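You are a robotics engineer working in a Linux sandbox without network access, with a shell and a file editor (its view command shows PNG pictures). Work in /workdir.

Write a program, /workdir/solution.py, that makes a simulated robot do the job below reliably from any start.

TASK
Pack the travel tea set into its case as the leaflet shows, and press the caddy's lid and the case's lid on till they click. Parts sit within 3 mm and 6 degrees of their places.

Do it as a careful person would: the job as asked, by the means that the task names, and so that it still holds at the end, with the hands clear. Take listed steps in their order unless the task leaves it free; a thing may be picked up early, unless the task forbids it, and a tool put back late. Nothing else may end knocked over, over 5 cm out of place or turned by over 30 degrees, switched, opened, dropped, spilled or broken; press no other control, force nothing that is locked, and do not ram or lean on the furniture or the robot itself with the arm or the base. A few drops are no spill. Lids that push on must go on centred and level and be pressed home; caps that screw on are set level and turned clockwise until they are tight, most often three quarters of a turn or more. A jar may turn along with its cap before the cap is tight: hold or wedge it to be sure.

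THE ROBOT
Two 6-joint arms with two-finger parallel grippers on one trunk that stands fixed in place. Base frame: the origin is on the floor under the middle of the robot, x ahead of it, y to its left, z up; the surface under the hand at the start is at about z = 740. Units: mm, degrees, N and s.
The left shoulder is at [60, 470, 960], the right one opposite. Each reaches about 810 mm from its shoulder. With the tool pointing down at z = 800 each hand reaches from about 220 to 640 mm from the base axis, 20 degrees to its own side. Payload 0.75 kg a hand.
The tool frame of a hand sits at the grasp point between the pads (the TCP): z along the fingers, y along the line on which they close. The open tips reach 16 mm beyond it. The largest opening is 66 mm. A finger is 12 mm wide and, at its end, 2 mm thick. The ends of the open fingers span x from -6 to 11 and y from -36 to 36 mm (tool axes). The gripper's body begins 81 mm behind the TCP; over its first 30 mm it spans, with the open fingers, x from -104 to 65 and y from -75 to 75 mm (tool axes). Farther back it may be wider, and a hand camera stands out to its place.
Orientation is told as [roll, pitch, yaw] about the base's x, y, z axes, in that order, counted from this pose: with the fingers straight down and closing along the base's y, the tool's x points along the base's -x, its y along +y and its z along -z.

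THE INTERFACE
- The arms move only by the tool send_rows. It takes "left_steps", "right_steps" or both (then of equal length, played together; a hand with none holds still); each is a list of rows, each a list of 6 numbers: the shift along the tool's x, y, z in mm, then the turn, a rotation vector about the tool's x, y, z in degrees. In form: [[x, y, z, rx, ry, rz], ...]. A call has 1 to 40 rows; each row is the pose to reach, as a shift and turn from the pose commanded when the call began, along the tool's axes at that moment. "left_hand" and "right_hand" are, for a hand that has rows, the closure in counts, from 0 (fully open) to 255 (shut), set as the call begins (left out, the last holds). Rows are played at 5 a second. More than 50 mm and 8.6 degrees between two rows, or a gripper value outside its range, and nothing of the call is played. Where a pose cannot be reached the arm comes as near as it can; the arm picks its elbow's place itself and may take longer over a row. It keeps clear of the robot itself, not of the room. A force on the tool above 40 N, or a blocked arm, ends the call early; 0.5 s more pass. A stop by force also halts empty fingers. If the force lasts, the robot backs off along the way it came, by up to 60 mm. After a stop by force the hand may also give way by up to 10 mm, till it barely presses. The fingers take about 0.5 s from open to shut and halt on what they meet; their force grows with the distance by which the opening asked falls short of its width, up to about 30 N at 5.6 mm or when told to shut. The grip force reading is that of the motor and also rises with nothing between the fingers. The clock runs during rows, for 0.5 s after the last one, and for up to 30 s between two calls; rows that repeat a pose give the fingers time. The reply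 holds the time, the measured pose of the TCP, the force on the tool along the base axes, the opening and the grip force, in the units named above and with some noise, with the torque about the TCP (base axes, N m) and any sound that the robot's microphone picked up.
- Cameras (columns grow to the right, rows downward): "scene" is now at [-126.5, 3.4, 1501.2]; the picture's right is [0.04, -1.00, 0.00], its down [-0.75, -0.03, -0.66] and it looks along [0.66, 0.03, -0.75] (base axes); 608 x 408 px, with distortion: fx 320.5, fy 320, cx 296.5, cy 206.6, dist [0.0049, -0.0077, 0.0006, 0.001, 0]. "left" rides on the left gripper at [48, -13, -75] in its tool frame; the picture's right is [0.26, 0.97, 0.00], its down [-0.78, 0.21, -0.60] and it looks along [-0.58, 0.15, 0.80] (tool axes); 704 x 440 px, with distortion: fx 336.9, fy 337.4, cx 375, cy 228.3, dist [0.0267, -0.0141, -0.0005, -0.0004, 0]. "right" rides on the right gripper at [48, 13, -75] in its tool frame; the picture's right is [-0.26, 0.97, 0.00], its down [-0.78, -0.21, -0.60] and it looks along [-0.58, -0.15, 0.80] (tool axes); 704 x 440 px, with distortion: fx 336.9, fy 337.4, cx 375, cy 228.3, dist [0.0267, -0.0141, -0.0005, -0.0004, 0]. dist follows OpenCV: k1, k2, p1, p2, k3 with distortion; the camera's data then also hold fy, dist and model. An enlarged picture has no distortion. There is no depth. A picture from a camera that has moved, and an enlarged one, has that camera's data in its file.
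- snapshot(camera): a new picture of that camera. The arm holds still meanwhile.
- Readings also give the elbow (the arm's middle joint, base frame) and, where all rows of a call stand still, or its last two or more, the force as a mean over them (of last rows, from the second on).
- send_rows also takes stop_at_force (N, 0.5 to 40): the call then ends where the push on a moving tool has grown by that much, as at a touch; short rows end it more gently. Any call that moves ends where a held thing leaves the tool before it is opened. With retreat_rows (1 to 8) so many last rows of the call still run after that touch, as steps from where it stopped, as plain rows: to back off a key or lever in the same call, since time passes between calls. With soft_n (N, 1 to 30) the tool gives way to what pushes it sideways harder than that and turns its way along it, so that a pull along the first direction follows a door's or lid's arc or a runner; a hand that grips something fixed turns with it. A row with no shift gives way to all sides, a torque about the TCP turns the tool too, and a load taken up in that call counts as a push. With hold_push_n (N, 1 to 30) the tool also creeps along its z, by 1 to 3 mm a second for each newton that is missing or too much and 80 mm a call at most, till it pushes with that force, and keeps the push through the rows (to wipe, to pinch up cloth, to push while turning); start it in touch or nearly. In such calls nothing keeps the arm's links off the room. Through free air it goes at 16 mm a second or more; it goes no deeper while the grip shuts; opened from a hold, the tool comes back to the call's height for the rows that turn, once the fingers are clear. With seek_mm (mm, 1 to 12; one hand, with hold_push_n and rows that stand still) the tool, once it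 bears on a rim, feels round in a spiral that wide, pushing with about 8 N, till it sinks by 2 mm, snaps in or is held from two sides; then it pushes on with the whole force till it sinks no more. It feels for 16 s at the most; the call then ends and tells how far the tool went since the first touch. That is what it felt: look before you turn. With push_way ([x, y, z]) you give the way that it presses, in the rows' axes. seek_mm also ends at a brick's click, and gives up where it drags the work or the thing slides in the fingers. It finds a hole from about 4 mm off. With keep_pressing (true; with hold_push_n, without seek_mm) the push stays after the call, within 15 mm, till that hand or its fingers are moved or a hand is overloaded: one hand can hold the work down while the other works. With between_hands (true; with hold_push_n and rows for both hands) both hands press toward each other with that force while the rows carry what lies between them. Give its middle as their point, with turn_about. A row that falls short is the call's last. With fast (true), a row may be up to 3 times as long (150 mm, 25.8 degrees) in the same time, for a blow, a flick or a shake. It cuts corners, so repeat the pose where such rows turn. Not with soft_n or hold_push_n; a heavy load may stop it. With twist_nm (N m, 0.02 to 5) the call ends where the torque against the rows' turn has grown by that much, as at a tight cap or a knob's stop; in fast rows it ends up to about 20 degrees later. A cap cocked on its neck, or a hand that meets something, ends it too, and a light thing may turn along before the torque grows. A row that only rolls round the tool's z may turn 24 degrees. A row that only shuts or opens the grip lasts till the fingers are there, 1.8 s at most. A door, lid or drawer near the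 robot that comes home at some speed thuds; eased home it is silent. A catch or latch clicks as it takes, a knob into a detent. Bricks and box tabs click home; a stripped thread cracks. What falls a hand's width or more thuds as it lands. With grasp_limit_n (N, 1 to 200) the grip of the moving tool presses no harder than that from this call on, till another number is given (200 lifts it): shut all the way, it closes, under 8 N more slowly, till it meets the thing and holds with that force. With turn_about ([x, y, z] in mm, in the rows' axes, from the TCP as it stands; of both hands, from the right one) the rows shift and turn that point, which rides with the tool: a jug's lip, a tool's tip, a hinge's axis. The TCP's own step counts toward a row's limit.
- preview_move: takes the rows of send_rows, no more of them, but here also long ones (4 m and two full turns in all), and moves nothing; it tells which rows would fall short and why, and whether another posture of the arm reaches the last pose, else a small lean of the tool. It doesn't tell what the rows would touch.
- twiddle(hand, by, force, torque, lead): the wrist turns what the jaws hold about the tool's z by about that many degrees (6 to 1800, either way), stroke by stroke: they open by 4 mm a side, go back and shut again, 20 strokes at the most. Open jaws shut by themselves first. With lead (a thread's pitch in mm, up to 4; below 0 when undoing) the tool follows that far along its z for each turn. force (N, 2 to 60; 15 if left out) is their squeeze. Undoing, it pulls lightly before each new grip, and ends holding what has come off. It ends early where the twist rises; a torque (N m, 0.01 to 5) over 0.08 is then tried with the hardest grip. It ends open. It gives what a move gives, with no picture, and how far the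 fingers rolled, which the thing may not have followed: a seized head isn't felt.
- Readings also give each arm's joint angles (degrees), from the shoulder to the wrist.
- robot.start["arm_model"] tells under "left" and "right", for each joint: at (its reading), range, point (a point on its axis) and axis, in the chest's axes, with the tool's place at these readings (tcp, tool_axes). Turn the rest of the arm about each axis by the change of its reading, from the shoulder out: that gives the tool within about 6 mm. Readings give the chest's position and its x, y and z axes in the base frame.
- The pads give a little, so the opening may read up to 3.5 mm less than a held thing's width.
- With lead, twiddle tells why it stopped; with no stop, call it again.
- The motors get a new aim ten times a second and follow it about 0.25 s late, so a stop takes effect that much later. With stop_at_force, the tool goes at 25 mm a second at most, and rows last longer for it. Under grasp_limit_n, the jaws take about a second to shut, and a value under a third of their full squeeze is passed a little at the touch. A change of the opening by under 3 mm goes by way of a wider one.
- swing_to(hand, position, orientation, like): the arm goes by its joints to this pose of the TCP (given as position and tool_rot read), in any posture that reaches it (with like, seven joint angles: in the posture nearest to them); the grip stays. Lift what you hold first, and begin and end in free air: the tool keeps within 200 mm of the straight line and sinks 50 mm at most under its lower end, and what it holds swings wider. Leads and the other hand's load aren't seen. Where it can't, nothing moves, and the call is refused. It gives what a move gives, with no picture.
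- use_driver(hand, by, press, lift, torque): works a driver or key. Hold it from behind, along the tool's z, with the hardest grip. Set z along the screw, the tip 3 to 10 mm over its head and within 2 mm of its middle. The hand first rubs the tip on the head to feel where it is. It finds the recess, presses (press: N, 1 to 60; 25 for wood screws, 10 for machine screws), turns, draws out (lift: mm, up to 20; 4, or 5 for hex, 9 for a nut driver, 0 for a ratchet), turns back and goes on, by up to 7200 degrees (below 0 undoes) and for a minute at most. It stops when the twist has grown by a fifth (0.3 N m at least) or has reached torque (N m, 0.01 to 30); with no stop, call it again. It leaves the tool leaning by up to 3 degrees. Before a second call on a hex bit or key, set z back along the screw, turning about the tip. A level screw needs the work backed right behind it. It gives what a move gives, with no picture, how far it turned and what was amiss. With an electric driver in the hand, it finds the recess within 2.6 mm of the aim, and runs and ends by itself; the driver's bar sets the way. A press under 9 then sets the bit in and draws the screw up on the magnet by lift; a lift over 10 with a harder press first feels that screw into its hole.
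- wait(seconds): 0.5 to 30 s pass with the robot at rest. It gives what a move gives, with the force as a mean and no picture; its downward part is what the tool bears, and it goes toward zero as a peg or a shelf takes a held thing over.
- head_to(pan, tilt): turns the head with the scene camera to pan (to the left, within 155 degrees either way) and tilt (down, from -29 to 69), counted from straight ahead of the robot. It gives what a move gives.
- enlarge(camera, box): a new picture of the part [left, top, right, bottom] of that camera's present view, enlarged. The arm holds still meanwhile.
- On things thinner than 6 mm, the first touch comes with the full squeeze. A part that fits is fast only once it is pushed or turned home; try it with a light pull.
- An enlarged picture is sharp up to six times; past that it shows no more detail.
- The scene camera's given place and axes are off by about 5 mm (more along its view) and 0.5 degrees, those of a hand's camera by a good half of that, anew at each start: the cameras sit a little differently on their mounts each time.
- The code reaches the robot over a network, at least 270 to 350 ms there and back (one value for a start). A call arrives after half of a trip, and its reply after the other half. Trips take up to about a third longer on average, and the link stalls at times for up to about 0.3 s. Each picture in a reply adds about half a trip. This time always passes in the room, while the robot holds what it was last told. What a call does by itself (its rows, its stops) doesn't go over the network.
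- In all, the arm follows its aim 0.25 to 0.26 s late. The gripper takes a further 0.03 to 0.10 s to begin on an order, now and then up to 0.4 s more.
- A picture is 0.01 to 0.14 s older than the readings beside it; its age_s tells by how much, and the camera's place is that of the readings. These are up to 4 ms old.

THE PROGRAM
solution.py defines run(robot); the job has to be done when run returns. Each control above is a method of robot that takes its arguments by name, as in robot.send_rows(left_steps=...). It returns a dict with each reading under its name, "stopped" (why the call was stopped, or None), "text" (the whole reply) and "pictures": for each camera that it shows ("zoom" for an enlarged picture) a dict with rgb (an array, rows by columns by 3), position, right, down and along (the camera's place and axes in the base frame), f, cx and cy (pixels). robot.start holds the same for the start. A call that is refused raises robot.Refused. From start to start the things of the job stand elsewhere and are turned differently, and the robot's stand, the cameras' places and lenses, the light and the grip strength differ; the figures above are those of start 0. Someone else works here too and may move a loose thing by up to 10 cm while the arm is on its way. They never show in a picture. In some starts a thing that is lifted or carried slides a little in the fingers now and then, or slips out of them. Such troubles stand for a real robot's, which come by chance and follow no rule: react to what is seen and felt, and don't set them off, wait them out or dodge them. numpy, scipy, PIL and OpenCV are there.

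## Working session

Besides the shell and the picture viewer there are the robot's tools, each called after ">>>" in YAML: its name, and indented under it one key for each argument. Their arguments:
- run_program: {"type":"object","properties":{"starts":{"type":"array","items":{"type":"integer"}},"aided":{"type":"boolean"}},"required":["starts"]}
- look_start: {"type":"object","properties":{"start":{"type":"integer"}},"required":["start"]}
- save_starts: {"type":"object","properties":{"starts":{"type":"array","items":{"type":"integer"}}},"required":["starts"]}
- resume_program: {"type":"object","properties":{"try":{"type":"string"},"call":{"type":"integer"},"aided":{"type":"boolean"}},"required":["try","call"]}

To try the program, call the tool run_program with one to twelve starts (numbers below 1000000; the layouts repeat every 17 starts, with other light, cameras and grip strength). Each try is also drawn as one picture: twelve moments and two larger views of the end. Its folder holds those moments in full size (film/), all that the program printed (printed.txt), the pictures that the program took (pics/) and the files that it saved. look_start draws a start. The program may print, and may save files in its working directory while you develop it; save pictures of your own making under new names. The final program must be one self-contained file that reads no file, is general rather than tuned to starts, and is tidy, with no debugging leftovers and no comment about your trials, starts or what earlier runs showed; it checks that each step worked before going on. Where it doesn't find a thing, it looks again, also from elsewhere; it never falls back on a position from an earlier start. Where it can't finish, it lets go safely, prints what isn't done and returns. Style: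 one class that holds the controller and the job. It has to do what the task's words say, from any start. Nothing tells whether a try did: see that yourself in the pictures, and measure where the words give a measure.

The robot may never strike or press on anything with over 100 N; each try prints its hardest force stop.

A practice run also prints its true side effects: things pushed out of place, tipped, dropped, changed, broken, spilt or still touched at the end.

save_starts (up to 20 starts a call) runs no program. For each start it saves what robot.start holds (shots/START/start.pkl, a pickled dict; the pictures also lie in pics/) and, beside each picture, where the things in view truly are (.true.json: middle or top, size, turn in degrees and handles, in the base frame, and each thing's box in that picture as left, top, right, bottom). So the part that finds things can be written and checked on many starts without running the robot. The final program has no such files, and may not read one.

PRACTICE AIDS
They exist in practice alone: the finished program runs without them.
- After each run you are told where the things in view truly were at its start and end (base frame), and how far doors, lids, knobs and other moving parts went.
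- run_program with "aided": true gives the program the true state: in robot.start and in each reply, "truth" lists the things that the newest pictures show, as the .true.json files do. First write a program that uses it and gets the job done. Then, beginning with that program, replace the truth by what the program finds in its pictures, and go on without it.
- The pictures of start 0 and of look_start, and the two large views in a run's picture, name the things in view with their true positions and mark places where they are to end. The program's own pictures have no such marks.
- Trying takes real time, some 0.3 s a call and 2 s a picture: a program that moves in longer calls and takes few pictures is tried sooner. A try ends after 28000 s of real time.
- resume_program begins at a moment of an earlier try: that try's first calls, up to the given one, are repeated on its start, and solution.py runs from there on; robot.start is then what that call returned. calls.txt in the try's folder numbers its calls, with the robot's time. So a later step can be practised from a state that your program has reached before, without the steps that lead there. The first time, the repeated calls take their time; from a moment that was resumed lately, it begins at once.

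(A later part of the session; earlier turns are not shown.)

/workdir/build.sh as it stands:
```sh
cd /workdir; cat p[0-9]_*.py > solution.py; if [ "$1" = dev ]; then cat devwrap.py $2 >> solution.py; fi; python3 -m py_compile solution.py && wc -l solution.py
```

```bash
cd /workdir && cat p1_math.py p2_shapes.py p3_models.py
```

```text
"""Packs the travel tea set into its case, in the order of the leaflet.

Lengths are in mm and angles in degrees. A pose is a 4 x 4 matrix in the base frame; a part's
own frame lies in the middle of its underside, with z up.
"""
from collections import Counter, namedtuple
from contextlib import suppress
from itertools import islice, permutations, product, takewhile

import cv2
import numpy as np
from scipy.linalg import block_diag
from scipy.ndimage import maximum_filter1d
from scipy.signal import correlate
from scipy.spatial import KDTree
from scipy.spatial.transform import Rotation

X, Y, Z = np.eye(3)
RAD = np.pi / 180
TABLE = 740.0
WORK_AREA = np.array([[220, -640], [760, 660]], float)   # the corners of what is searched


# ---------------------------------------------------------------- poses

def rot(vector):
    return cv2.Rodrigues(np.asarray(vector, float) * RAD)[0]


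def rotvec(matrix):
    return Rotation.from_matrix(matrix[:3, :3]).as_rotvec(degrees=True)


def pose(position=(0, 0, 0), rotation=np.eye(3)):
    result = np.eye(4)
    result[:3, :3], result[:3, 3] = rotation, position
    return result


def upright(x, y, z, yaw=0.0):
    return pose((x, y, z), rot(Z * yaw))


def inverse(frame):
    return pose(-frame[:3, 3] @ frame[:3, :3], frame[:3, :3].T)


def apply(frame, points):
    return np.asarray(points, float) @ frame[:3, :3].T + frame[:3, 3]


def nudged(frame, twist):
    """The pose shifted, and turned about its own origin, along the outer axes."""
    return pose(frame[:3, 3] + twist[:3], rot(twist[3:]) @ frame[:3, :3])


def shifted(frame, shift):
    return pose(frame[:3, 3] + shift, frame[:3, :3])


def gap(start, end):
    """The twist with which nudged() takes start to end."""
    return np.r_[end[:3, 3] - start[:3, 3], rotvec(end[:3, :3] @ start[:3, :3].T)]


def lever(arm):
    """Takes a twist about one point to the same twist about a point that lies arm away."""
    result = np.eye(6)
    result[:3, 3:] = np.cross(np.eye(3), arm).T * RAD
    return result


def both(rotation):
    """Takes a twist from the axes of this rotation to the outer ones."""
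    return np.kron(np.eye(2), rotation[:3, :3])


def yaw_of(frame):
    return np.arctan2(frame[1, 0], frame[0, 0]) / RAD


def tilt_of(frame):
    return np.arccos(np.clip(frame[2, 2], -1, 1)) / RAD


def wrapped(angle, period=360.0):
    return (angle + period / 2) % period - period / 2


def norm(vectors):
    return np.linalg.norm(vectors, axis=-1)


def unit(vectors):
    return vectors / (norm(vectors)[..., None] + 1e-9)


def spread(shift, turn):
    """Covariance of a twist from standard deviations (one for all axes, or one for each)."""
    return np.diag(np.r_[np.broadcast_to(shift, 3), np.broadcast_to(turn, 3)].astype(float) ** 2)


def doubt_on_table(shift, turn):
    return spread((shift, shift, 0.2), (0.1, 0.1, turn))


def level_grid(z, pitch):
    """Points all over the work area at one height; rows run along x and columns along y."""
    x, y = np.meshgrid(*[np.arange(low, high, pitch) for low, high in WORK_AREA.T], indexing='ij')
    return np.dstack([x, y, np.full_like(x, z)])

# ---------------------------------------------------------------- shapes
# An edge is a set of rows: point (3), tangent (3), outward way (3), rounding radius, and the
# step in brightness going outward (1 brighter, -1 darker, 0 not known).

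def edge_rows(points, tangents, outward, rounding, step):
    rows = np.zeros((len(points), 11))
    rows[:, :3], rows[:, 3:6], rows[:, 6:9] = points, tangents, outward
    rows[:, 9], rows[:, 10] = rounding, step
    return rows


def ring(radius, z, step=0, rounding=0.0, centre=(0, 0), count=72):
    angle = (np.arange(count) + 0.5) * 2 * np.pi / count
    out = np.c_[np.cos(angle), np.sin(angle), np.zeros(count)]
    return edge_rows(out * radius + [*centre, z], np.cross(Z, out), out, rounding, step)


def circle(radius, z, count=12):
    return ring(radius, z, count=count)[:, :3]


def line(start, end, outward, step=0, rounding=0.0, pitch=4.0):
    start, end = np.array(start, float), np.array(end, float)
    count = max(2, round(norm(end - start) / pitch))
    share = (np.arange(count)[:, None] + 0.5) / count
    return edge_rows(start + share * (end - start), unit(end - start), outward, rounding, step)


def rectangle(half_x, half_y, z, step=0, rounding=0.0, centre=(0, 0), corner=0.0, pitch=4.0):
    middle = np.array([*centre, z], float)
    sides = [(X, half_x, Y, half_y), (-X, half_x, Y, half_y), (Y, half_y, X, half_x), (-Y, half_y, X, half_x)]
    return np.vstack([line(middle + out * far - way * (half - corner), middle + out * far + way * (half - corner),
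                           out, step, rounding, pitch) for out, far, way, half in sides])


def trough_end(x, radius):
    """The U at the end of the scoop's trough."""
    angle = np.linspace(0, np.pi, 14)
    out = np.c_[np.zeros(14), np.cos(angle), -np.sin(angle)]
    return edge_rows(out * radius + [x, 0, 11], np.cross(X, out), out, 0, 0)


def in_block(points, half_x, half_y, top, corner=0.0):
    beyond = np.maximum(np.abs(points[..., :2]) - [half_x - corner, half_y - corner], 0)
    return (norm(beyond) <= corner) & (points[..., 2] > 0) & (points[..., 2] < top)


class Shape:
    """What a thing looks like (its edges) and the room that it takes (solid)."""

    def __init__(self, edges, radius, height, solid, box=(0, 0), period=0, hollow=False):
        self.fixed_edges = np.vstack(edges)
        self.radius, self.height, self.solid = radius, height, solid
        self.box = np.array(box, float)   # half its length and width, unless it is round
        self.period = period              # the turn after which it looks the same, unless it is round
        self.hollow = hollow              # whether it leaves all its own edges in sight
        self.outline = rectangle(*box, 0, pitch=10)[:, :3] if period else circle(radius, 0, 16)

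    def twin(self, frame):
        """The turn nearest to this frame's among those that do not show on the thing."""
        yaw = yaw_of(frame)
        return upright(0, 0, 0, yaw - wrapped(yaw, self.period) if self.period else yaw)

    def distance(self, points):
        """How far points lie outside its footprint."""
        if not self.box.any():
            return norm(points[..., :2]) - self.radius
        beyond = np.abs(points[..., :2]) - self.box
        return norm(np.maximum(beyond, 0)) + np.minimum(beyond.max(axis=-1), 0)

    def edges(self, eye):
        return self.fixed_edges

    def marks(self, picture, frame):
        """How far, in mm, marks on the thing are seen from where they should be, and how a twist moves them."""
        return np.zeros(0), np.zeros((0, 6))

    def hides(self, points, eye, start=1.6):
        """Which of these points lie behind the thing, seen from the eye (all in its own frame)."""
        way = unit(eye - points)
        to_middle = Z * self.height / 2 - points
        ball = np.hypot(self.radius, self.height / 2)
        nearest = np.sum(to_middle * way, axis=1)
        hidden = np.zeros(len(points), bool)
        near = (norm(to_middle - nearest[:, None] * way) < ball) & (nearest > -ball)
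        along = np.maximum(nearest[near] - ball, start)[:, None] + np.arange(0, 2 * ball, max(0.9, ball / 70))
        along = np.minimum(along, norm(eye - points[near])[:, None])
        hidden[near] = self.solid(points[near, None] + along[..., None] * way[near, None]).any(axis=1)
        return hidden


class Round(Shape):
    """A turned part, given by its half section; flanks are the walls whose outline shows."""
    FINE = 4

    def __init__(self, section, rings, flanks=(), clear=False):
        self.section, self.flanks = np.array(section, float), flanks
        radius, height = self.section.max(axis=0)
        self.filled = np.zeros((int(height * self.FINE) + 4, int(radius * self.FINE) + 4), np.uint8)
        if not clear:
            cv2.fillPoly(self.filled, [np.int32(self.section * self.FINE + [0, 1])], 1)
            self.filled = cv2.erode(self.filled, np.ones((3, 3), np.uint8))
        super().__init__(rings, radius, height, self.within)

    def within(self, points):
        row = np.clip(points[..., 2] * self.FINE + 1, 0, len(self.filled) - 1).astype(int)
        column = np.minimum(np.hypot(points[..., 0], points[..., 1]) * self.FINE, self.filled.shape[1] - 1)
        return self.filled[row, column.astype(int)] > 0

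    def edges(self, eye):
        rows = [self.fixed_edges]
        for (r0, z0), (r1, z1) in self.flanks:
            cosine = (r0 + (eye[2] - z0) * (r1 - r0) / (z1 - z0)) / (np.hypot(eye[0], eye[1]) + 1e-9)
            for side in (-1, 1) if abs(cosine) < 0.9 else ():
                angle = np.arctan2(eye[1], eye[0]) + side * np.arccos(cosine)
                out = np.array([np.cos(angle), np.sin(angle), 0])
                rows.append(line(out * r0 + Z * z0, out * r1 + Z * z1, out, pitch=3.0))
        return np.vstack(rows)


class Shell(Shape):
    """One half of the case. Seen from low down, its sides tell more than its top."""
    CORNER = 9.5

    def __init__(self, top_edges, side_edges, wall, height, solid, period):
        super().__init__(top_edges, 130, height, solid, (110, 70), period)
        self.side_edges, self.wall = side_edges, wall

    def edges(self, eye):
        if eye[2] > 0.6 * norm(eye[:2]):
            return self.fixed_edges
        rows = list(self.side_edges)
        for way in product((-1, 1), repeat=2):
            if np.sum(eye[:2] * way > self.box) == 1:
                spot = (self.box - self.CORNER) * way
                rows.append(line((*spot, 4), (*spot, self.wall - 4), (*way, 0), 0, self.CORNER, pitch=self.wall / 25))
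        return np.vstack(rows)


class Fruit(Shape):
    """A plump thing: its outline runs lower on the side that faces the eye, and its calyx shows how it leans."""
    DISC = np.array([spot for spot in product(range(-16, 17), repeat=2) if np.hypot(*spot) < 16.5])

    def __init__(self, radius, height, outline, slant, calyx):
        super().__init__([outline], radius, height, lambda p: norm(p - Z * height / 2) < height / 2, hollow=True)
        self.slant, self.calyx = slant, calyx

    def marks(self, picture, frame):
        middle, calyx = apply(frame, [Z * self.height / 2, Z * self.calyx])
        across = unit(np.cross(middle, Y))
        axes = np.array([across, np.cross(unit(middle), across)])
        points = middle + self.DISC @ axes
        red, green, _ = np.log(sample(picture.smooth, picture.pixels(points)) + 5).T
        leaves = points[(red - green < 0.4 * np.percentile(red - green, 70)) & (red < np.percentile(red, 70) - 0.3)]
        leaves = leaves[picture.unscreened(leaves - self.radius * unit(leaves))]
        if not 0.06 < len(leaves) / len(points) < 0.5:
            return super().marks(picture, frame)
        return axes @ (unit(leaves.mean(axis=0)) * norm(calyx) - calyx), axes @ lever(calyx - frame[:3, 3])[:3]

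    def edges(self, eye):
        rows = self.fixed_edges.copy()
        facing = np.sum(unit(eye - rows[:, :3]) * rows[:, 6:9], axis=1)
        rows[:, 2] -= self.slant * np.clip(4 * facing, -1, 1)
        return rows

FOAM_TOP = 38.0
WELLS = {'pot': (-61, 20.5, 37, 8), 'cups 1': (12, 33, 25, 14.5), 'cups 2': (72, 33, 25, 14.5),
         'persimmon': (16, -32, 20, 24), 'caddy': (72, -30, 23, 8)}   # x, y, radius, floor
SLOT = (-56, -42, 44, 12, 31)                                         # x, y, half length, half width, floor

SHAPES = {
    'case': Shell(
        [ring(r, FOAM_TOP, 1, centre=(x, y), count=round(1.5 * r)) for x, y, r, _ in WELLS.values()]
        + [rectangle(*SLOT[2:4], FOAM_TOP, 1, centre=SLOT[:2], corner=2),
           rectangle(105, 65, FOAM_TOP, -1, corner=7, pitch=5)],
        [rectangle(106.5, 66.5, 30, -1, corner=8, pitch=5), rectangle(109.7, 69.7, 0.3, corner=10, pitch=8)],
        30, FOAM_TOP, lambda p: in_block(p, 104, 64, FOAM_TOP - 1) | in_block(p, 109, 69, 29, 9), period=360),
    'pitcher': Round(
        [(0, 0), (34, 0), (36, 2), (36, 55), (33.5, 55), (33.5, 4), (0, 4)],
        [ring(35, 54, 0, 1.2), ring(35, 54, 0, -1.2)], clear=True),
    'teapot': Round(
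        [(0, 0), (30, 0), (32.5, 3), (32.5, 36), (37, 36), (37, 46), (33.5, 46), (33.5, 39), (29.5, 39), (29.5, 4), (0, 4)],
        [ring(36.4, 45.3, -1, 0.5), ring(33.4, 45.8, 1), ring(29.4, 38.8, 1)], [((32.5, 4), (32.5, 34))]),
    'strainer': Round(
        [(0, 0), (28.5, 0), (28.5, 28), (32.5, 28), (32.5, 30), (25.5, 30), (25.5, 3), (0, 3)],
        [ring(32.5, 30, -1), ring(25.5, 30, 1)], [((28.5, 2), (28.5, 26))]),
    'teapot lid': Round(
        [(0, 0), (24, 0), (24, 6), (32.5, 6), (32.5, 8), (6, 15), (5, 18), (7.5, 20), (7.5, 26), (6, 28), (0, 28)],
        [ring(32, 7.5, -1, 0.5), ring(7, 27.2, 0, count=24)]),
    'cup': Round(
        [(0, 0), (15, 0), (15, 3), (17, 3), (26, 30), (24.3, 30), (15.3, 5), (0, 5)],
        [ring(25.3, 29.4, -1, 0.5)], [((17, 3), (26, 30))]),
    'caddy': Round(
        [(0, 0), (22, 0), (22, 50), (19.3, 50), (19.3, 57.7), (0, 57.7)],
        [ring(18.35, 57.7, 1), ring(22, 50.2), ring(21.9, 0.4)], [((21.9, 2), (21.9, 48))]),
    'caddy lid': Round(
        [(0, 0), (22.4, 0), (22.4, 14.5), (21, 16), (0, 16)],
        [ring(20.9, 16.2), ring(22.3, 14.4), ring(22.3, 0.3)], [((22.3, 1), (22.3, 14))]),
    'persimmon': Fruit(18.9, 30, ring(7.2, 14.7, 0, 11.7), slant=3.2, calyx=28.1),
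    'scoop': Shape(
        [line((-42, y, 17), (42, y, 17), Y * way, -1, pitch=3) for y, way in ((11, 1), (8.5, -1), (-8.5, 1), (-11, -1))]
        + [line((x, y - 1, 17), (x, y + 1, 17), X * np.sign(x), -1, pitch=0.5) for x in (-43, 43) for y in (-9.75, 9.75)]
        + [trough_end(x, radius) for x in (-43, 43) for radius in (8.5, 11)],
        45, 17, lambda p: in_block(p, 42.7, 11, 16.7) & (np.abs(np.hypot(p[..., 1], np.minimum(p[..., 2] - 11, 0)) - 9.75) < 1),
        box=(43, 11), period=180),
    'case lid': Shell(
        [rectangle(109.7, 69.7, 68.6, corner=9, pitch=7), rectangle(110, 70, 0.3, corner=9, pitch=8),
         rectangle(43, 6.8, 90.2, 0, 2, corner=1, pitch=3)]
        + [rectangle(30.2, 10.2, 68.6, -1, centre=(0, y), corner=1, pitch=2.5) for y in (-42.1, 42.1)],
        [rectangle(109.7, 69.7, 0.3, corner=10, pitch=5), rectangle(109.7, 69.7, 68.6, corner=10, pitch=12)],
        68, 92, lambda p: in_block(p, 109, 69, 67.8, 9) | in_block(p, 44, 8, 91), period=180),
}

# Spots on each thing that show from above, their shade against the table's, and how much it varies.
Colour = namedtuple('Colour', 'spots shade leeway')
COLOURS = {
    'case': Colour([(x, y, FOAM_TOP) for x, y in [(-100, -20), (-100, 58), (-60, -23), (-20, -15), (-20, 55), (-6, -58),
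                                                  (42, 0), (42, 58), (44, -56), (98, -58), (100, 0)]],
                   (0.34, -0.35, 0.2), (0.07, 0.07, 0.25)),
    'case lid': Colour(list(product((-90, -65, 65, 90), (-45, 0, 45), [68])), (0.14, 0.16, -0.13), (0.06, 0.05, 0.25)),
    'pitcher': Colour(circle(35, 54), (0.27, -0.29, 0), (0.12, 0.12, 0.4)),
    'teapot': Colour(circle(35, 46), (0.02, 0.01, 0.33), (0.05, 0.05, 0.2)),
    'strainer': Colour(circle(29, 30), (0.19, 0.09, 0.57), (0.06, 0.06, 0.22)),
    'teapot lid': Colour(circle(22, 10), (0.01, 0, 0.4), (0.05, 0.05, 0.2)),
    'cup': Colour(circle(16, 29), (0.18, 0.07, 0.2), (0.05, 0.05, 0.3)),
    'caddy': Colour(circle(10, 57), (0.66, -0.93, -1.35), (0.25, 0.3, 0.5)),
    'caddy lid': Colour(circle(12, 16), (0.27, -0.2, 0.25), (0.13, 0.3, 0.55)),
    'persimmon': Colour(circle(14, 20), (0.63, -0.33, -0.15), (0.17, 0.14, 0.3)),
    'scoop': Colour(list(product((-35, -15, 15, 35), (-6, 0, 6), [17])), (0.31, -0.22, -0.37), (0.09, 0.09, 0.35)),
}


def fingers(opening):
    """The two fingers, about the point between their tips; their inner faces draw apart toward the hand."""
    def solid(points):
        back, x, y = -points[..., 2], points[..., 0], np.abs(points[..., 1]) - opening / 2
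        bulge = np.clip(back - 42, 0, 12) * 0.85
        return ((back > -1) & (back < 85) & (y > 0.1 * back - 1) & (y < np.minimum(2.5 + 0.46 * back, 28))
                & (x > -6.2 - 0.37 * back) & (x < np.minimum(6 + 0.19 * back + bulge, 27)))

    def spot(x, y, back):
        return [x, side * (y + opening / 2), -back]
    edges = []
    for side in (-1, 1):
        edges += [line(spot(5.2, 1.75, 1), spot(11.5, 16.9, 34), X + side * Y, 1, pitch=1.5),
                  line(spot(-5.5, 0.1, 1), spot(-17.7, 3.5, 34), -X - side * Y, 1, pitch=1.5),
                  line(spot(-4.5, 0, 0), spot(4.4, 0, 0), Z - side * Y, 1, pitch=0.5)]
    return Shape(edges, 64, -84, solid, hollow=True)


def hand_points(opening):
    """Points on the outside of the fingers and under the gripper's body."""
    finger = [(x, side * (opening / 2 + y), -back)
              for back in (0, 8, 16, 28, 42, 60, 80) for side in (-1, 1)
              for x in (-6 - 0.37 * back, 0, 6 + 0.3 * back) for y in (0.1 * back, min(2 + 0.46 * back, 28))]
    body = [(x, y, -z) for x in np.linspace(-108, 62, 8) for y in np.linspace(-75, 75, 7) for z in (95, 127)]
    return np.array(finger + body + [(52, y, -82) for y in (-25, 0, 25)], float)
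```

```bash
cd /workdir && cat p4_vision.py
```

```text
# ---------------------------------------------------------------- pictures

def sample(image, pixels):
    pixels = np.asarray(pixels, np.float32)
    if pixels.ndim == 2:
        return sample(image, pixels[None])[0]
    return cv2.remap(image, pixels, None, cv2.INTER_LINEAR, borderMode=cv2.BORDER_REPLICATE)


class Fit:
    """A thing's pose in a camera's frame, what the picture tells of it, and how well it matches."""

    def __init__(self, frame, information, score, seen):
        self.frame, self.information, self.score, self.seen = frame, information, score, seen


class Picture:
    """One picture, with the pose of its camera (x right, y down, z along the view)."""
    STRIDE = 0.5   # pixels between samples across an edge

    def __init__(self, data):
        self.rgb = np.asarray(data['rgb'])
        self.size = np.array(self.rgb.shape[1::-1])
        self.focal = np.array([data['f'], data.get('fy', data['f'])], float)
        self.centre = np.array([data['cx'], data['cy']], float)
        self.lens = np.asarray(data.get('dist', np.zeros(5)), float)
        axes = np.array([data['right'], data['down'], data['along']], float).T
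        self.camera = pose(data['position'], Rotation.from_matrix(axes).as_matrix())
        self.smooth = cv2.GaussianBlur(self.rgb.astype(np.float32), (0, 0), 0.7)
        self.screens = []   # (shape, pose in the camera's frame) of what may hide other things

    def pixels(self, points):
        flat = np.clip(points[..., :2] / np.maximum(points[..., 2:], 1e-3), -1.6, 1.6)
        x, y = flat[..., 0], flat[..., 1]
        k1, k2, p1, p2, k3 = self.lens
        r2 = x * x + y * y
        gain = 1 + r2 * (k1 + r2 * (k2 + r2 * k3))
        bent = np.stack([x * gain + 2 * p1 * x * y + p2 * (r2 + 2 * x * x),
                         y * gain + 2 * p2 * x * y + p1 * (r2 + 2 * y * y)], axis=-1)
        return bent * self.focal + self.centre

    def holds(self, pixels, border=3):
        return np.all((pixels > border) & (pixels < self.size - 1 - border), axis=-1)

    def visible_edges(self, shape, frame):
        eye = inverse(frame)[:3, 3]
        edges = shape.edges(eye)
        points = apply(frame, edges[:, :3]) + self.outward(edges, frame) * edges[:, 9:10]
        keep = self.holds(self.pixels(points)) & (points[:, 2] > 10)
        if not shape.hollow:
            keep[keep] = ~shape.hides(apply(inverse(frame), points[keep]), eye)
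        return edges[keep][self.unscreened(points[keep])]

    def unscreened(self, points):
        keep = np.ones(len(points), bool)
        for other, where in self.screens:
            back = inverse(where)
            keep[keep] = ~other.hides(apply(back, points[keep]), back[:3, 3], start=0.0)
        return keep

    @staticmethod
    def outward(edges, frame):
        way = unit(np.cross(edges[:, 3:6] @ frame[:3, :3].T, apply(frame, edges[:, :3])))
        return way * np.sign(np.sum(way * (edges[:, 6:9] @ frame[:3, :3].T), axis=1))[:, None]

    def trace(self, edges, frame):
        """Pixels and outward normals of edge points, and how a twist moves them along these."""
        out = self.outward(edges, frame)
        points = apply(frame, edges[:, :3]) + out * edges[:, 9:10]
        pixels = self.pixels(points)
        slopes = np.stack([self.pixels(points + 0.1 * axis) - pixels for axis in np.eye(3)], axis=-1) / 0.1
        tangent = unit(np.einsum('nij,nj->ni', slopes, edges[:, 3:6] @ frame[:3, :3].T))
        normals = np.c_[-tangent[:, 1], tangent[:, 0]]
        normals *= np.sign(np.einsum('ni,nij,nj->n', normals, slopes, out))[:, None]
        pull = np.einsum('ni,nij->nj', normals, slopes)
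        return pixels, normals, np.c_[pull, np.cross(points - frame[:3, 3], pull) * RAD]

    def responses(self, edges, pixels, normals, reach):
        """Contrast across each edge, at offsets of up to reach pixels: from 0 (none) toward 1."""
        count = int(np.ceil(reach / self.STRIDE))
        offsets = np.arange(-count - 2, count + 3) * self.STRIDE
        spots = pixels[:, None] + offsets[:, None] * normals[:, None]
        tangents = np.c_[-normals[:, 1], normals[:, 0]][:, None]
        colour = sum(sample(self.smooth, spots + side * tangents) for side in (-1.5, 0, 1.5)) / 3
        change = colour[:, 4:] - colour[:, :-4]
        light = change.mean(axis=2)
        tint = norm(change - light[..., None])
        signed = np.where(edges[:, 10:] == 0, np.abs(light), np.maximum(light * edges[:, 10:], -0.3 * light * edges[:, 10:]))
        contrast = np.hypot(signed, tint) / (colour.mean(axis=(1, 2))[:, None] + 40)
        return offsets[2:-2], contrast / (contrast + 0.06) * self.holds(spots[:, 2:-2], 1)

    def ridges(self, edges, pixels, normals, reach):
        """The responses where they peak, and the exact offsets of these peaks."""
        offsets, response = self.responses(edges, pixels, normals, reach + self.STRIDE)
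        before, here, after = response[:, :-2], response[:, 1:-1], response[:, 2:]
        peak = (here >= before) & (here > after)
        exact = offsets[1:-1] + self.STRIDE * np.clip(0.5 * (before - after) / (before - 2 * here + after - 1e-9), -1, 1)
        return exact, here * peak

    def guess(self, shape, frame, doubt, tries=1500, best=3):
        """Poses within the doubt (a covariance) whose edges fall on those of the picture."""
        edges = self.visible_edges(shape, frame)
        if len(edges) < 12:
            return []
        pixels, normals, slopes = self.trace(edges, frame)
        random = np.random.default_rng(0)
        root = np.linalg.cholesky(doubt)
        width = np.sqrt(np.mean((slopes @ root) ** 2) * 6)
        exact, strength = self.ridges(edges, pixels, normals, min(3.5 * width, 45) + 3)
        half, rows = exact.shape[1] // 2, np.arange(len(edges))
        draws = random.normal(size=(tries, 6)) * 1.2
        for blur in np.geomspace(max(width / 3, 1.5), 1.0, 4):
            span = np.arange(-int(4 * blur), int(4 * blur) + 1)
            near = np.max([np.roll(strength, k, axis=1) * np.exp(-0.5 * (k * self.STRIDE / blur) ** 2) for k in span], axis=0)
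            columns = np.clip(np.rint(draws @ (slopes @ root).T / self.STRIDE).astype(int) + half, 0, 2 * half)
            merit = near[rows, columns].mean(axis=1) - 0.004 * np.sum(draws ** 2, axis=1)
            leaders = draws[np.argsort(-merit)[:tries // 15]]
            local = np.linalg.inv(np.eye(6) + (slopes @ root).T @ (slopes @ root) / len(edges) / (0.4 * blur) ** 2)
            draws = np.vstack([leaders, np.repeat(leaders, 14, axis=0)
                               + random.normal(size=(14 * len(leaders), 6)) @ np.linalg.cholesky(local).T * 0.6])
        kept = []
        for twist in leaders @ root.T:
            if len(kept) < best and all(np.std(slopes @ (twist - other)) > 1.5 for other in kept):
                kept.append(twist)
        return [nudged(frame, twist) for twist in kept]

    def refine(self, shape, frame, expected, doubt, blurs=(3, 2.2, 1.5, 1.2, 1, 1)):
        """Pulls the edges onto those of the picture, held toward the expected pose by its doubt."""
        prior = np.linalg.inv(doubt)
        for step, blur in enumerate(blurs):
            if step % 3 == 0:
                edges = self.visible_edges(shape, frame)
                if len(edges) < 12:
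                    return None
            pixels, normals, slopes = self.trace(edges, frame)
            exact, strength = self.ridges(edges, pixels, normals, 2.5 * blur)
            merit = strength ** 2 * np.exp(-0.5 * (exact / (1.3 * blur)) ** 2)
            pick = np.arange(len(edges)), merit.argmax(axis=1)
            miss, found = exact[pick], strength[pick]
            mark_miss, mark_slopes = [part / (0.4 + norm(frame[:3, 3]) / 500) for part in shape.marks(self, frame)]
            pull = mark_slopes.T @ mark_miss + prior @ gap(frame, expected)
            twist = np.zeros(6)
            for _ in range(3):
                weight = 1.5 * found ** 2 / (1 + ((miss - slopes @ twist) / (0.6 * blur)) ** 2) ** 2
                information = slopes.T @ (slopes * weight[:, None]) + mark_slopes.T @ mark_slopes
                twist = np.linalg.solve(information + prior, slopes.T @ (miss * weight) + pull)
            frame = nudged(frame, twist)
        score = np.mean(found * np.exp(-0.5 * ((miss - slopes @ twist) / 0.9) ** 2))
        return Fit(frame, information, score * np.exp(-0.5 * (norm(mark_miss - mark_slopes @ twist) / 4) ** 2), len(edges))

    def fit(self, shape, expected, doubt, start=None):
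        """The best match of a shape near the expected pose (in the camera's frame), or None."""
        starts = self.guess(shape, expected, doubt) if start is None else self.guess(shape, *start)
        fits = [self.refine(shape, frame, expected, doubt) for frame in starts]

        def merit(fit):
            off = gap(expected, fit.frame)
            return fit.score - 0.003 * off @ np.linalg.solve(doubt, off)
        return max(filter(None, fits), key=merit, default=None)


def stitched(tiles):
    """One picture from enlarged parts of a view."""
    parts = [Picture(tile) for tile in tiles]
    focal = parts[0].focal[0]
    low = np.min([-part.centre / part.focal for part in parts], axis=0) * focal
    high = np.max([(part.size - part.centre) / part.focal for part in parts], axis=0) * focal
    width, height = (high - low).astype(int)
    rgb = np.zeros((height, width, 3), np.uint8)
    for part in parts:
        scale = focal / part.focal
        cv2.warpAffine(part.rgb, np.c_[np.diag(scale), -low - scale * part.centre], (width, height), rgb,
                       cv2.INTER_LINEAR, cv2.BORDER_TRANSPARENT)
    return Picture(dict(tiles[0], rgb=rgb, cx=-low[0], cy=-low[1]))


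Sighting = namedtuple('Sighting', 'merit kind pose seen')   # its pose in the base's frame and in the camera's


class Overview:
    """A picture of the table, searched in the base frame."""

    def __init__(self, picture, camera_pose):
        self.picture, self.camera_pose, self.back = picture, camera_pose, inverse(camera_pose)
        grid = level_grid(TABLE, 8)[7:-10, 20:-8].reshape(-1, 3)
        self.table = np.median(self.shades(grid[self.holds(grid)]), axis=0)

    def holds(self, points):
        seen = apply(self.back, points)
        return self.picture.holds(self.picture.pixels(seen)) & (seen[..., 2] > 10)

    def shades(self, points):
        """Colours as logarithms: red against green, blue against green, and green."""
        colour = np.log(sample(self.picture.smooth, self.picture.pixels(apply(self.back, points))) + 5)
        return colour @ np.array([[1, 0, 0], [-1, -1, 1], [0, 1, 0]])

    def oddness(self, kind, where, contents=()):
        """How far the colour at this pose is from that of the kind, in leeways."""
        spots, shade, leeway = COLOURS[kind]
        self.picture.screens = [(part.shape, self.back @ where @ part.local) for part in contents]
        spots = apply(where, spots)[self.picture.unscreened(apply(self.back @ where, spots))]
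        return norm((np.median(self.shades(spots), axis=0) - self.table - shade) / leeway) if len(spots) else np.inf

    def bare(self, grid):
        """At which of these points the table shows."""
        return self.holds(grid) & (norm((self.shades(grid) - self.table) / (0.09, 0.09, 0.8)) < 1)

    def candidates(self, kind, level):
        """Poses, best first, at which the picture has edges like the upper ones of the kind."""
        shape = SHAPES[kind]
        edges = shape.fixed_edges[np.abs(shape.fixed_edges[:, 2] - shape.fixed_edges[0, 2]) < 2]
        pitch = 2 if shape.radius < 60 else 4
        grid = level_grid(level + edges[0, 2], pitch)
        along_x, along_y = np.gradient(cv2.GaussianBlur(self.shades(grid), (0, 0), 0.6), axis=(0, 1))
        power = np.sum((along_x + 1j * along_y) ** 2, axis=2) * self.holds(grid)
        field = power / (np.abs(power) + 0.002)
        half = int(shape.radius / pitch) + 2
        yaws = np.arange(0, shape.period, 150 * pitch / shape.radius) if shape.period else [0]
        scores = []
        for yaw in yaws:
            points, outward = [part @ rot(Z * yaw)[:2].T for part in (edges[:, :3], edges[:, 6:9])]
            cells = np.rint((points + outward * edges[:, 9:10]) / pitch).astype(int) + half
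            kernel = np.zeros((2 * half + 1, 2 * half + 1), complex)
            np.add.at(kernel, tuple(cells.T), (outward @ [1, 1j]) ** 2 / len(edges))
            scores.append(correlate(field, kernel, 'same', 'fft').real)
        best = np.max(scores, axis=0)
        peaks = np.argwhere((best == cv2.dilate(best, np.ones((7, 7)))) & (best > 0.1))
        return [upright(*grid[i, j, :2], level, yaws[np.argmax([score[i, j] for score in scores])])
                for i, j in sorted(peaks, key=lambda peak: -best[tuple(peak)])[:150]]

    def sightings(self, kind, count, level=TABLE, contents=()):
        """Where things of a kind seem to stand. A filled case shows too little to tell its ends apart."""
        places, found = self.candidates(kind, level), []
        if contents:
            places = [where @ upright(0, 0, 0, 180 * (where[:, 0] @ contents[0].parent.pose[:, 0] < 0)) for where in places]
        doubt = both(self.back) @ spread((4, 4, 6), (2, 2, 4)) @ both(self.back).T
        for where in islice((where for where in places if self.oddness(kind, where, contents) < 3.5), count + 3):
            fit = self.picture.fit(SHAPES[kind], self.back @ where, doubt)
            if fit:
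                where = self.camera_pose @ fit.frame
                merit = fit.score - 0.06 * self.oddness(kind, where, contents) ** 2
                eye, ray = self.camera_pose[:3, 3], where[:3, 3] - self.camera_pose[:3, 3]
                found.append(Sighting(merit, kind, upright(*eye + ray * (level - eye[2]) / ray[2], yaw_of(where)), fit.frame))
        return found
```

```bash
cd /workdir && cat p5_world.py
```

```text
# ---------------------------------------------------------------- what is where

class Belief:
    """A Kalman filter over all that is known only roughly: arms, cameras and things."""

    def __init__(self):
        self.members, self.covariance = [], np.zeros((0, 0))

    def enrol(self, member, doubt):
        first = len(self.covariance)
        self.members.append(member)
        self.covariance = block_diag(self.covariance, doubt)
        return slice(first, len(self.covariance))

    def doubt(self, slopes):
        return slopes @ self.covariance @ slopes.T

    def learn(self, slopes, information, pull):
        """Takes in a measured twist; pull is the information times what was measured."""
        gain = self.covariance @ slopes.T @ np.linalg.inv(np.eye(len(slopes)) + information @ self.doubt(slopes))
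        change = gain @ pull
        self.covariance -= gain @ information @ slopes @ self.covariance
        self.covariance = (self.covariance + self.covariance.T) / 2
        for member in self.members:
            member.correct(change[member.slots])


class Frame:
    """A pose in the belief, which rides on a parent or stands in the base frame."""

    def __init__(self, belief, local, doubt, parent=None):
        self.belief, self.local, self.parent = belief, local, parent
        self.slots = belief.enrol(self, doubt)

    @property
    def pose(self):
        return self.parent.pose @ self.local if self.parent else self.local

    @property
    def place(self):
        return self.pose[:3, 3]

    def correct(self, change):
        self.local = nudged(self.local, change)

    def slopes(self):
        """How the pose, as a twist, depends on the belief's unknowns."""
        outer = self.parent.pose[:3, :3] if self.parent else np.eye(3)
        result = np.zeros((6, len(self.belief.covariance)))
        result[:, self.slots] = both(outer)
        return result + lever(outer @ self.local[:3, 3]) @ self.parent.slopes() if self.parent else result

    def seen_from(self, other):
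        """The pose in another's frame, and its slopes."""
        if other is None:
            return self.pose, self.slopes()
        outer, inner = other.pose, self.pose
        return inverse(outer) @ inner, both(outer).T @ (self.slopes() - lever(inner[:3, 3] - outer[:3, 3]) @ other.slopes())

    def ride_on(self, parent):
        self.local, slopes = self.seen_from(parent)
        self.parent = parent
        change = np.eye(len(self.belief.covariance))
        change[self.slots] = slopes
        self.belief.covariance = change @ self.belief.covariance @ change.T

    def loosen(self, doubt):
        self.belief.covariance[self.slots, self.slots] += doubt

    def reset(self, local, doubt, parent=None):
        self.local, self.parent = local, parent
        self.belief.covariance[self.slots] = self.belief.covariance[:, self.slots] = 0
        self.loosen(doubt)


NOWHERE = pose((-5000, 0, 0))


class Thing(Frame):
    """A part of the set. It has no parent while it stands on the table, and lies far off till it is found."""

    def __init__(self, belief, kind):
        super().__init__(belief, NOWHERE, spread(1, 1))
        self.kind, self.shape = kind, SHAPES[kind]
        self.lost, self.snapped = True, False
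        self.misses = 0   # how often it came to rest too far from its place

    @property
    def top(self):
        return self.place[2] + self.shape.height

    def drift(self):
        """How far it may have moved between two looks: as a rule, and by mishap."""
        if self.parent is None:
            return doubt_on_table(0.7, 0.4), doubt_on_table(6, 3)
        if isinstance(self.parent, Thing):
            return spread(0.1, 0.1), spread((3, 3, 4), (7, 7, 2))
        about_tips = lever(self.local[:3, 3])
        return spread(0.7, 1.5), about_tips @ spread((3, 0.7, 5), (2, 8, 2)) @ about_tips.T

    def distance(self, points):
        return self.shape.distance(apply(inverse(upright(*self.place, yaw_of(self.pose))), points))

    def room(self, points):
        """The least distance from these points to the thing's side or top."""
        return np.maximum(self.distance(points), points[:, 2] - self.top).min()


# ---------------------------------------------------------------- arms

DOWN = np.diag([-1.0, 1.0, -1.0])   # the tool's axes with the fingers straight down


class Arm:
    """An arm's geometry, the error of its readings, and the friction of its joints."""
    UPPER, FOREARM, HAND = np.array([60.0, 0, 300]), 300.0, 199.7
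    FLANGE = np.array([[0, 0, 1], [0, 1, 0], [-1, 0, 0]], float)
    TIPS = pose((4, 0, 16))   # the frame that is steered, the "tool", lies between the fingertips
    MOUNT = np.array([48.3, -12.75, -75])   # the left camera's place on its hand
    STRETCH = 596             # the farthest that the wrist goes from the shoulder
    STIFFNESS = np.array([0.75, 4.6, 4.0, 0.18, 0.65, 0.18])   # N m a degree
    LOWEST, HIGHEST = np.array([-100, -60, 28, -90, 15, -155]), np.array([100, 69, 165, 90, 120, 155])

    def __init__(self, belief, side, start):
        self.belief, self.side = belief, side
        self.sign = 1 if side == 'left' else -1
        self.shoulder = np.array([60.0, 470 * self.sign, 960])
        self.senses = np.array([-self.sign, 1, 1, -self.sign, 1, -self.sign])
        self.errors = np.zeros(15)   # of the joints' zeros, their sag under weight, the shoulder's place
        self.slots = belief.enrol(self, np.diag(np.r_[[2.0] * 6, 0.01, 1, 2, 0.01, 6, 0.01, [3] * 3] ** 2))
        self.tool = Frame(belief, self.TIPS, spread(3, 2), self)
        camera = Picture(start['pictures'][side]).camera
        self.told_shift = camera[:3, 3] - apply(self.reading(start), self.MOUNT * [1, self.sign, 1])
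        self.told_mount = inverse(self.reading(start)) @ shifted(camera, -self.told_shift)
        self.camera = Frame(belief, inverse(self.TIPS) @ self.told_mount, spread(3, 0.35), self.tool)
        self.commanded = self.reading(start)
        self.joints = self.solve(self.commanded)
        self.opening = start[side + '_gripper_width']
        self.load = self.grip = self.origin = None   # what it holds, how, and where that stood
        self.borne = 0.0               # the weight that hangs on the tool

    def reading(self, reply):
        turn = Rotation.from_euler('xyz', reply[self.side + '_tool_rot'], degrees=True)
        return pose(reply[self.side + '_position'], turn.as_matrix() @ DOWN)

    def note(self, reply):
        """Takes in the readings of a reply; the pose and the joints are each rounded, so both are used."""
        joints = np.delete(reply[self.side + '_joint angles'], 2)
        tool, turning = self.turning(joints)
        weighted = turning.T / [0.08, 0.08, 0.08, 0.04, 0.04, 0.04] / 0.06
        pull = weighted @ gap(tool, self.reading(reply))
        self.joints = joints + np.linalg.solve(weighted @ turning + np.eye(6) / 0.04 ** 2, pull)
        self.opening = reply[self.side + '_gripper_width']

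    def note_camera(self, camera):
        """Takes the joints from the told pose of the hand's camera, which is a fixed shift off the readings."""
        self.joints = self.solve(shifted(camera, -self.told_shift) @ inverse(self.told_mount))

    def chain(self, joints):
        """The tool's pose at these joint angles, and a point on and the axis of each joint."""
        angles = joints * self.senses
        waist = rot(Z * angles[0])
        upper = waist @ rot(Y * angles[1])
        fore = upper @ rot(Y * (angles[2] - 90))
        rolled = fore @ rot(X * angles[3])
        bent = rolled @ rot(Y * angles[4])
        elbow = self.shoulder + upper @ self.UPPER
        wrist = elbow + fore[:, 0] * self.FOREARM
        axes = np.array([Z, waist[:, 1], waist[:, 1], fore[:, 0], rolled[:, 1], bent[:, 0]]) * self.senses[:, None]
        return (pose(wrist + bent[:, 0] * self.HAND, bent @ rot(X * angles[5]) @ self.FLANGE),
                np.array([self.shoulder, self.shoulder, elbow, wrist, wrist, wrist]), axes)

    def turning(self, joints):
        """The pose at these joint angles, and its twist for a degree of each."""
        tool, points, axes = self.chain(joints)
        return tool, np.c_[np.cross(axes, tool[:3, 3] - points) * RAD, axes].T

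    def solve(self, tool):
        """The joint angles for a pose of the tool; out of reach, the arm is stretched toward it."""
        wrist = tool[:3, 3] - self.HAND * tool[:3, 2] - self.shoulder
        upper, crook = norm(self.UPPER), np.arctan2(self.UPPER[0], self.UPPER[2])
        bend = np.arccos(np.clip((wrist @ wrist - upper ** 2 - self.FOREARM ** 2) / (2 * upper * self.FOREARM), -1, 1))
        rise = np.arctan2(wrist[2], norm(wrist[:2])) + np.arctan2(np.sin(bend), upper / self.FOREARM + np.cos(bend))
        first = np.array([np.arctan2(wrist[1], wrist[0]), np.pi / 2 - crook - rise, bend + crook]) / RAD
        rest = (rot(Z * first[0]) @ rot(Y * (first[1] + first[2] - 90))).T @ tool[:3, :3] @ self.FLANGE.T
        last = [np.arctan2(rest[1, 0], -rest[2, 0]), np.arccos(np.clip(rest[0, 0], -1, 1)), np.arctan2(rest[0, 1], rest[0, 2])]
        return np.r_[first, np.array(last) / RAD] * self.senses

    def weight(self, joints):
        """How hard the arm's weight turns each joint, about 1 at the stretched shoulder."""
        tool, points, axes = self.chain(joints)
        elbow, wrist = points[2:4]
        masses = [(0.4 * self.shoulder + 0.6 * elbow, 1.0, 2), ((elbow + wrist) / 2, 0.9, 3), (wrist + 90 * tool[:3, 2], 1.0, 6)]
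        return -sum(mass * np.cross(axes, spot - points)[:, 2] * (np.arange(6) < borne) for spot, mass, borne in masses) / 1000

    def true_joints(self, joints):
        return joints + self.errors[:6] + self.errors[6:12] * self.weight(joints)

    @property
    def pose(self):
        return shifted(self.chain(self.true_joints(self.joints))[0], self.errors[12:])

    def slopes(self):
        turning = self.turning(self.true_joints(self.joints))[1]
        result = np.zeros((6, len(self.belief.covariance)))
        result[:, self.slots] = np.c_[turning, turning * self.weight(self.joints), np.eye(6, 3)]
        return result

    def correct(self, change):
        self.errors += change

    def joints_for(self, tool):
        """What the joints read when the tool truly stands at this pose."""
        joints = self.solve(self.flange_for(tool)) - self.errors[:6]
        return joints - self.errors[6:12] * self.weight(joints)

    def flange_for(self, tool):
        return shifted(tool @ inverse(self.tool.local), -self.errors[12:])

    def stretch(self, tool):
        return norm(apply(self.flange_for(tool), -Z * self.HAND) - self.shoulder)

    def eased(self, tool):
        """The pose, leaning toward the shoulder as far as it takes to reach it."""
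        axis = unit(np.cross(Z, self.shoulder - tool[:3, 3]))
        for _ in range(25):
            excess = max(self.stretch(tool) - self.STRETCH, 3 * min(self.joints_for(tool)[1] - self.HIGHEST[1], 2))
            if excess < 0:
                break
            tool = nudged(tool, np.r_[0, 0, 0, axis * min(excess / 3.5 + 0.02, 3)])
        return tool

    def skew(self, tool):
        return norm(gap(tool, self.eased(tool))[3:])

    def reaches(self, tool):
        joints = self.joints_for(tool)
        return self.stretch(tool) < self.STRETCH and np.all((joints > self.LOWEST) & (joints < self.HIGHEST))

    def between(self, start, goal, count):
        """Poses along a straight line, on which the wrist rolls the way that its range allows."""
        def parts(tool):
            axis = np.cross(tool[:3, 2], Z)
            tilt = unit(axis) * np.arcsin(min(norm(axis), 1)) / RAD
            ahead = np.arctan2(*(tool[:3, 3] - self.shoulder)[1::-1]) / RAD
            return np.r_[tool[:3, 3], tilt, ahead + wrapped(yaw_of(rot(-tilt) @ tool[:3, :3] @ DOWN) - ahead)]
        first, last = parts(start), parts(goal)
        count = max(count, int(norm(last[3:] - first[3:]) / 6.5) + 1)
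        return [pose(row[:3], rot(row[3:6]) @ rot(Z * row[6]) @ DOWN) for row in np.linspace(first, last, count + 1)[1:]]

    def order_for(self, joints, ways, force=(0, 0, 0)):
        """The pose to command so that the joints, moving these ways (-1 to 1), rest here under a force."""
        load = abs(self.weight(joints)[1])
        tool, turning = self.turning(joints)
        torques = force @ (lever(tool[:3, :3] @ self.TIPS[:3, 3]) @ turning)[:3] / RAD / 1000
        sag = np.array([0, 0.15 + 1.45 * load, 0.28, 0, 0.12, 0]) + torques / self.STIFFNESS
        friction = np.array([0.16, 0.62 + 0.68 * load, 0.33, 0.08, 0.19, 0.14])
        return self.chain(joints - sag + ways * friction)[0]
```

```bash
cd /workdir && mkdir -p bak7 && cp p[0-9]_*.py bak7/; cat ed.py dry.py dryall.sh lib.py res.py; python3 - <<'E'
import glob,re,collections,numpy as np
S=collections.defaultdict(list)
for f in glob.glob('/workdir/runs/02[78]*/log.txt'):
    L=open(f).read().split('\n')
    for i,l in enumerate(L):
        if 'packed:' in l:
            k=l.split('packed: ')[1].strip()
            for m in L[i-1:i-4:-1]:
                if ' see ' in m:
                    r=re.findall(r'(?:see |\| )'+k+r' (\d\.\d+)/',m)
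                    if r: S[k].append(float(r[-1]))
                    break
for k,v in S.items(): print(k,len(v),np.percentile(v,[0,10,50,100]).round(2))
E
```

```text
def sub(f,a,b):
    s=open(f).read(); assert s.count(a)==1,(f,s.count(a),a); open(f,'w').write(s.replace(a,b))
def between(f,a,b,new):
    s=open(f).read(); i=s.index(a); j=s.index(b,i); open(f,'w').write(s[:i]+new+s[j:])
# kinematic dry run of the planner on saved surveys (perfect perception)
import sys
from lib import *
Arm.order_for=lambda s,j,w,f=0: s.chain(j)[0]
class Fake:
    class Refused(Exception): pass
    def __init__(s):
        s.start=pickle.load(open('/workdir/shots/0/start.pkl','rb')); B=Belief(); s.a={h:Arm(B,h,s.start) for h in('left','right')}; s.T={h:s.a[h].reading(s.start) for h in s.a}; s.w={h:66 for h in s.a}; s.t=0; s.shut=0; s.heard=None
    def reply(s):
        r=dict(time=s.t,stopped=None,text='',heard=s.heard)
        for h in s.a:
            r[h+'_position']=s.T[h][:3,3]; r[h+'_tool_rot']=Rotation.from_matrix(s.T[h][:3,:3]@DOWN).as_euler('xyz',degrees=True); r[h+'_joint angles']=np.insert(s.a[h].solve(s.T[h]),2,0); r[h+'_gripper_width']=s.w[h]; r[h+'_wrist_force']=r[h+'_ft_torque']=[0,0,0]
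        return r
    def head_to(s,**k): return s.reply()
    def swing_to(s,hand,position,orientation): s.T[hand]=pose(position,DOWN); s.t+=1.5; return s.reply()
    def send_rows(s,**k):
        for h in s.a:
            if h+'_steps' in k:
                R=np.array(k[h+'_steps']); assert len(R)<=40; P=[pose()]+[pose(r[:3],rot(r[3:])) for r in R]
                for a,b in zip(P,P[1:]): assert norm(gap(a,b)[:3])<50 and norm(gap(a,b)[3:])<8.6
                s.T[h]=s.T[h]@P[-1]; s.t+=len(R)*.2+.9
                if h+'_hand' in k: s.w[h]=66*(1-k[h+'_hand']/255) if k[h+'_hand']<255 else s.shut
        return s.reply()
class Dry(Packer):
    def __init__(s,n):
        super().__init__(Fake()); s.d=survey_log(n); s.out=[]
        import lib; lib.print=lambda *a: a[0].startswith('Packed') or s.out.append(' '.join(a))
    def match(s,*a,**k): return True
    def look(s,a): return None
    def measure(s,*a,**k): return True
    def inspect(s,*a,**k): s.robot.t+=.6
    def look_out(s,*a): pass
    def press(s,*a): s.robot.heard='snap'; super().press(*a); s.robot.heard=None
    def survey(s):
        if s.bare is not None: return
        P=stitched(s.d['tiles']); s.head.local=P.camera
        for t in s.d['truth']:
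            if t['name'] in NAMES:
                o=[o for o in s.things if o.lost and o.kind==NAMES[t['name']]][0]; o.reset(tpose(t),spread(1,1)); o.lost=False
        s.chart(Overview(P,P.camera))
    def set_down(s,arm,spot): s.out[-1]+=f'>{spot[0,3]:.0f},{spot[1,3]:.0f}'; super().set_down(arm,spot)
    def grasp(s,part,plan):
        if plan:
            s.robot.shut=plan.grip.width; w=part.pose@plan.hold; sk=norm(gap(w,plan.arm.eased(w))[3:])
            s.out.append(f"{''.join(x[:3] for x in part.kind.split())}:{plan.arm.side[0]}{plan.lean}"+(f"~{sk:.0f}" if sk>.5 else '')+(f"({plan.cost-plan.lean**2/10:.0f})" if plan.cost-plan.lean**2/10>30 else ''))
        super().grasp(part,plan)
if __name__=='__main__':
  for n in map(int,sys.argv[1:]):
    t0=time.time(); D=Dry(n); D.run(); print(n,f'{D.robot.t:.0f}s cpu {time.time()-t0:.0f}',' '.join(D.out),flush=True)
export OMP_NUM_THREADS=1; python3 dry.py 17 18 19 20 21 22 23 24 25 > /tmp/a.txt 2>&1 & python3 dry.py 26 27 28 29 30 31 32 33 > /tmp/b.txt 2>&1; wait; cat /tmp/a.txt /tmp/b.txt
import glob,pickle,json,time
exec(''.join(open(f).read() for f in sorted(glob.glob('/workdir/p[0-9]_*.py'))))
np.set_printoptions(suppress=True,linewidth=170,precision=2)
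NAMES={'fitted travel case':'case','glass pitcher':'pitcher','travel teapot':'teapot','china strainer':'strainer','travel teapot lid':'teapot lid','travel cup':'cup','pocket caddy':'caddy','clay persimmon':'persimmon','bamboo leaf scoop':'scoop','pocket caddy lid':'caddy lid','travel case lid':'case lid'}
def tpose(t): return upright(t['centre'][0],t['centre'][1],t['foot_top_z'][0],t['yaw'])
def draw(P,items,scale=2,crop=None,pad=25):
    im=cv2.resize(P.rgb[:,:,::-1],None,fx=scale,fy=scale,interpolation=cv2.INTER_CUBIC); allp=[]
    for shape,frame,col in items:
        e=P.visible_edges(shape,frame)
        if len(e)==0: continue
        px=P.trace(e,frame)[0]; allp.append(px)
        for u,v in px: cv2.circle(im,(int(((u+.5)*scale-.5)*8),int(((v+.5)*scale-.5)*8)),9,col,-1,cv2.LINE_AA,3)
    if crop and allp:
        p=np.vstack(allp); lo=np.maximum(p.min(0)-pad,0)*scale; hi=(p.max(0)+pad)*scale
        im=im[int(lo[1]):int(hi[1]),int(lo[0]):int(hi[0])]; k=crop/max(im.shape[:2]); im=cv2.resize(im,None,fx=k,fy=k,interpolation=cv2.INTER_AREA if k<1 else cv2.INTER_CUBIC)
    return im
def grid(ims,cols,out):
    h=max(i.shape[0] for i in ims); w=max(i.shape[1] for i in ims); M=np.zeros(((len(ims)+cols-1)//cols*h,cols*w,3),np.uint8)
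    for k,i in enumerate(ims): M[k//cols*h:k//cols*h+i.shape[0],k%cols*w:k%cols*w+i.shape[1]]=i
    cv2.imwrite(out,M)
def survey_log(n):
    return pickle.load(open(glob.glob(f'/workdir/runs/01[56]_start{n}/log.pkl')[0],'rb'))
def picfiles(run):
    C=pickle.load(open(f'/workdir/runs/{run}/calls.pkl','rb')); ns=[c[0] for c in C if c[1] in('snapshot','enlarge')]
    F=sorted(glob.glob(f'/workdir/runs/{run}/pics/*.png'),key=lambda f:int(f.split('/')[-1].split('_')[0])); F=[f for f in F if int(f.split('/')[-1].split('_')[0])>0]
    return ns,F[len(F)-len(ns):]
def loadpic(f):
    d=json.load(open(f[:-4]+'.json')); d['rgb']=cv2.imread(f)[:,:,::-1].copy(); return Picture(d)
def pic(run,n): return dict(zip(*picfiles(run)))[n]
def sheet(run,ns,cols=2,scale=1,box=None,out='v/a.png'):
    P=dict(zip(*picfiles(run))); ims=[cv2.imread(P[n]) for n in ns]
    if box: ims=[i[box[1]:box[3],box[0]:box[2]] for i in ims]
    grid([cv2.resize(i,None,fx=scale,fy=scale,interpolation=cv2.INTER_CUBIC if scale>1 else cv2.INTER_AREA) for i in ims],cols,out)
import sys,glob,base64,zlib,os
# python3 res.py TRYDIR STEP [extra.py]: builds a dev solution that resumes at that step; prints the call to resume from
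f=sorted(glob.glob(f'runs/{sys.argv[1]}/state_{sys.argv[2]}_*.pkl'))[0]
open('state.tmp','w').write((open(sys.argv[3]).read() if len(sys.argv)>3 else '')+'\nSTATE=%r\n'%base64.b64encode(zlib.compress(open(f,'rb').read())))
os.system('bash build.sh dev state.tmp'); print('resume',sys.argv[1],'call',f.split('_')[-1][:-4])
pitcher 23 [0.48 0.53 0.57 0.62]
teapot 23 [0.53 0.57 0.59 0.62]
strainer 23 [0.62 0.66 0.73 0.79]
teapot lid 23 [0.63 0.68 0.76 0.83]
cup 138 [0.71 0.75 0.81 0.87]
caddy 22 [0.59 0.64 0.68 0.77]
caddy lid 22 [0.51 0.54 0.61 0.68]
scoop 22 [0.67 0.69 0.75 0.81]
persimmon 22 [0.63 0.63 0.7  0.73]
case lid 22 [0.65 0.66 0.68 0.7 ]
```

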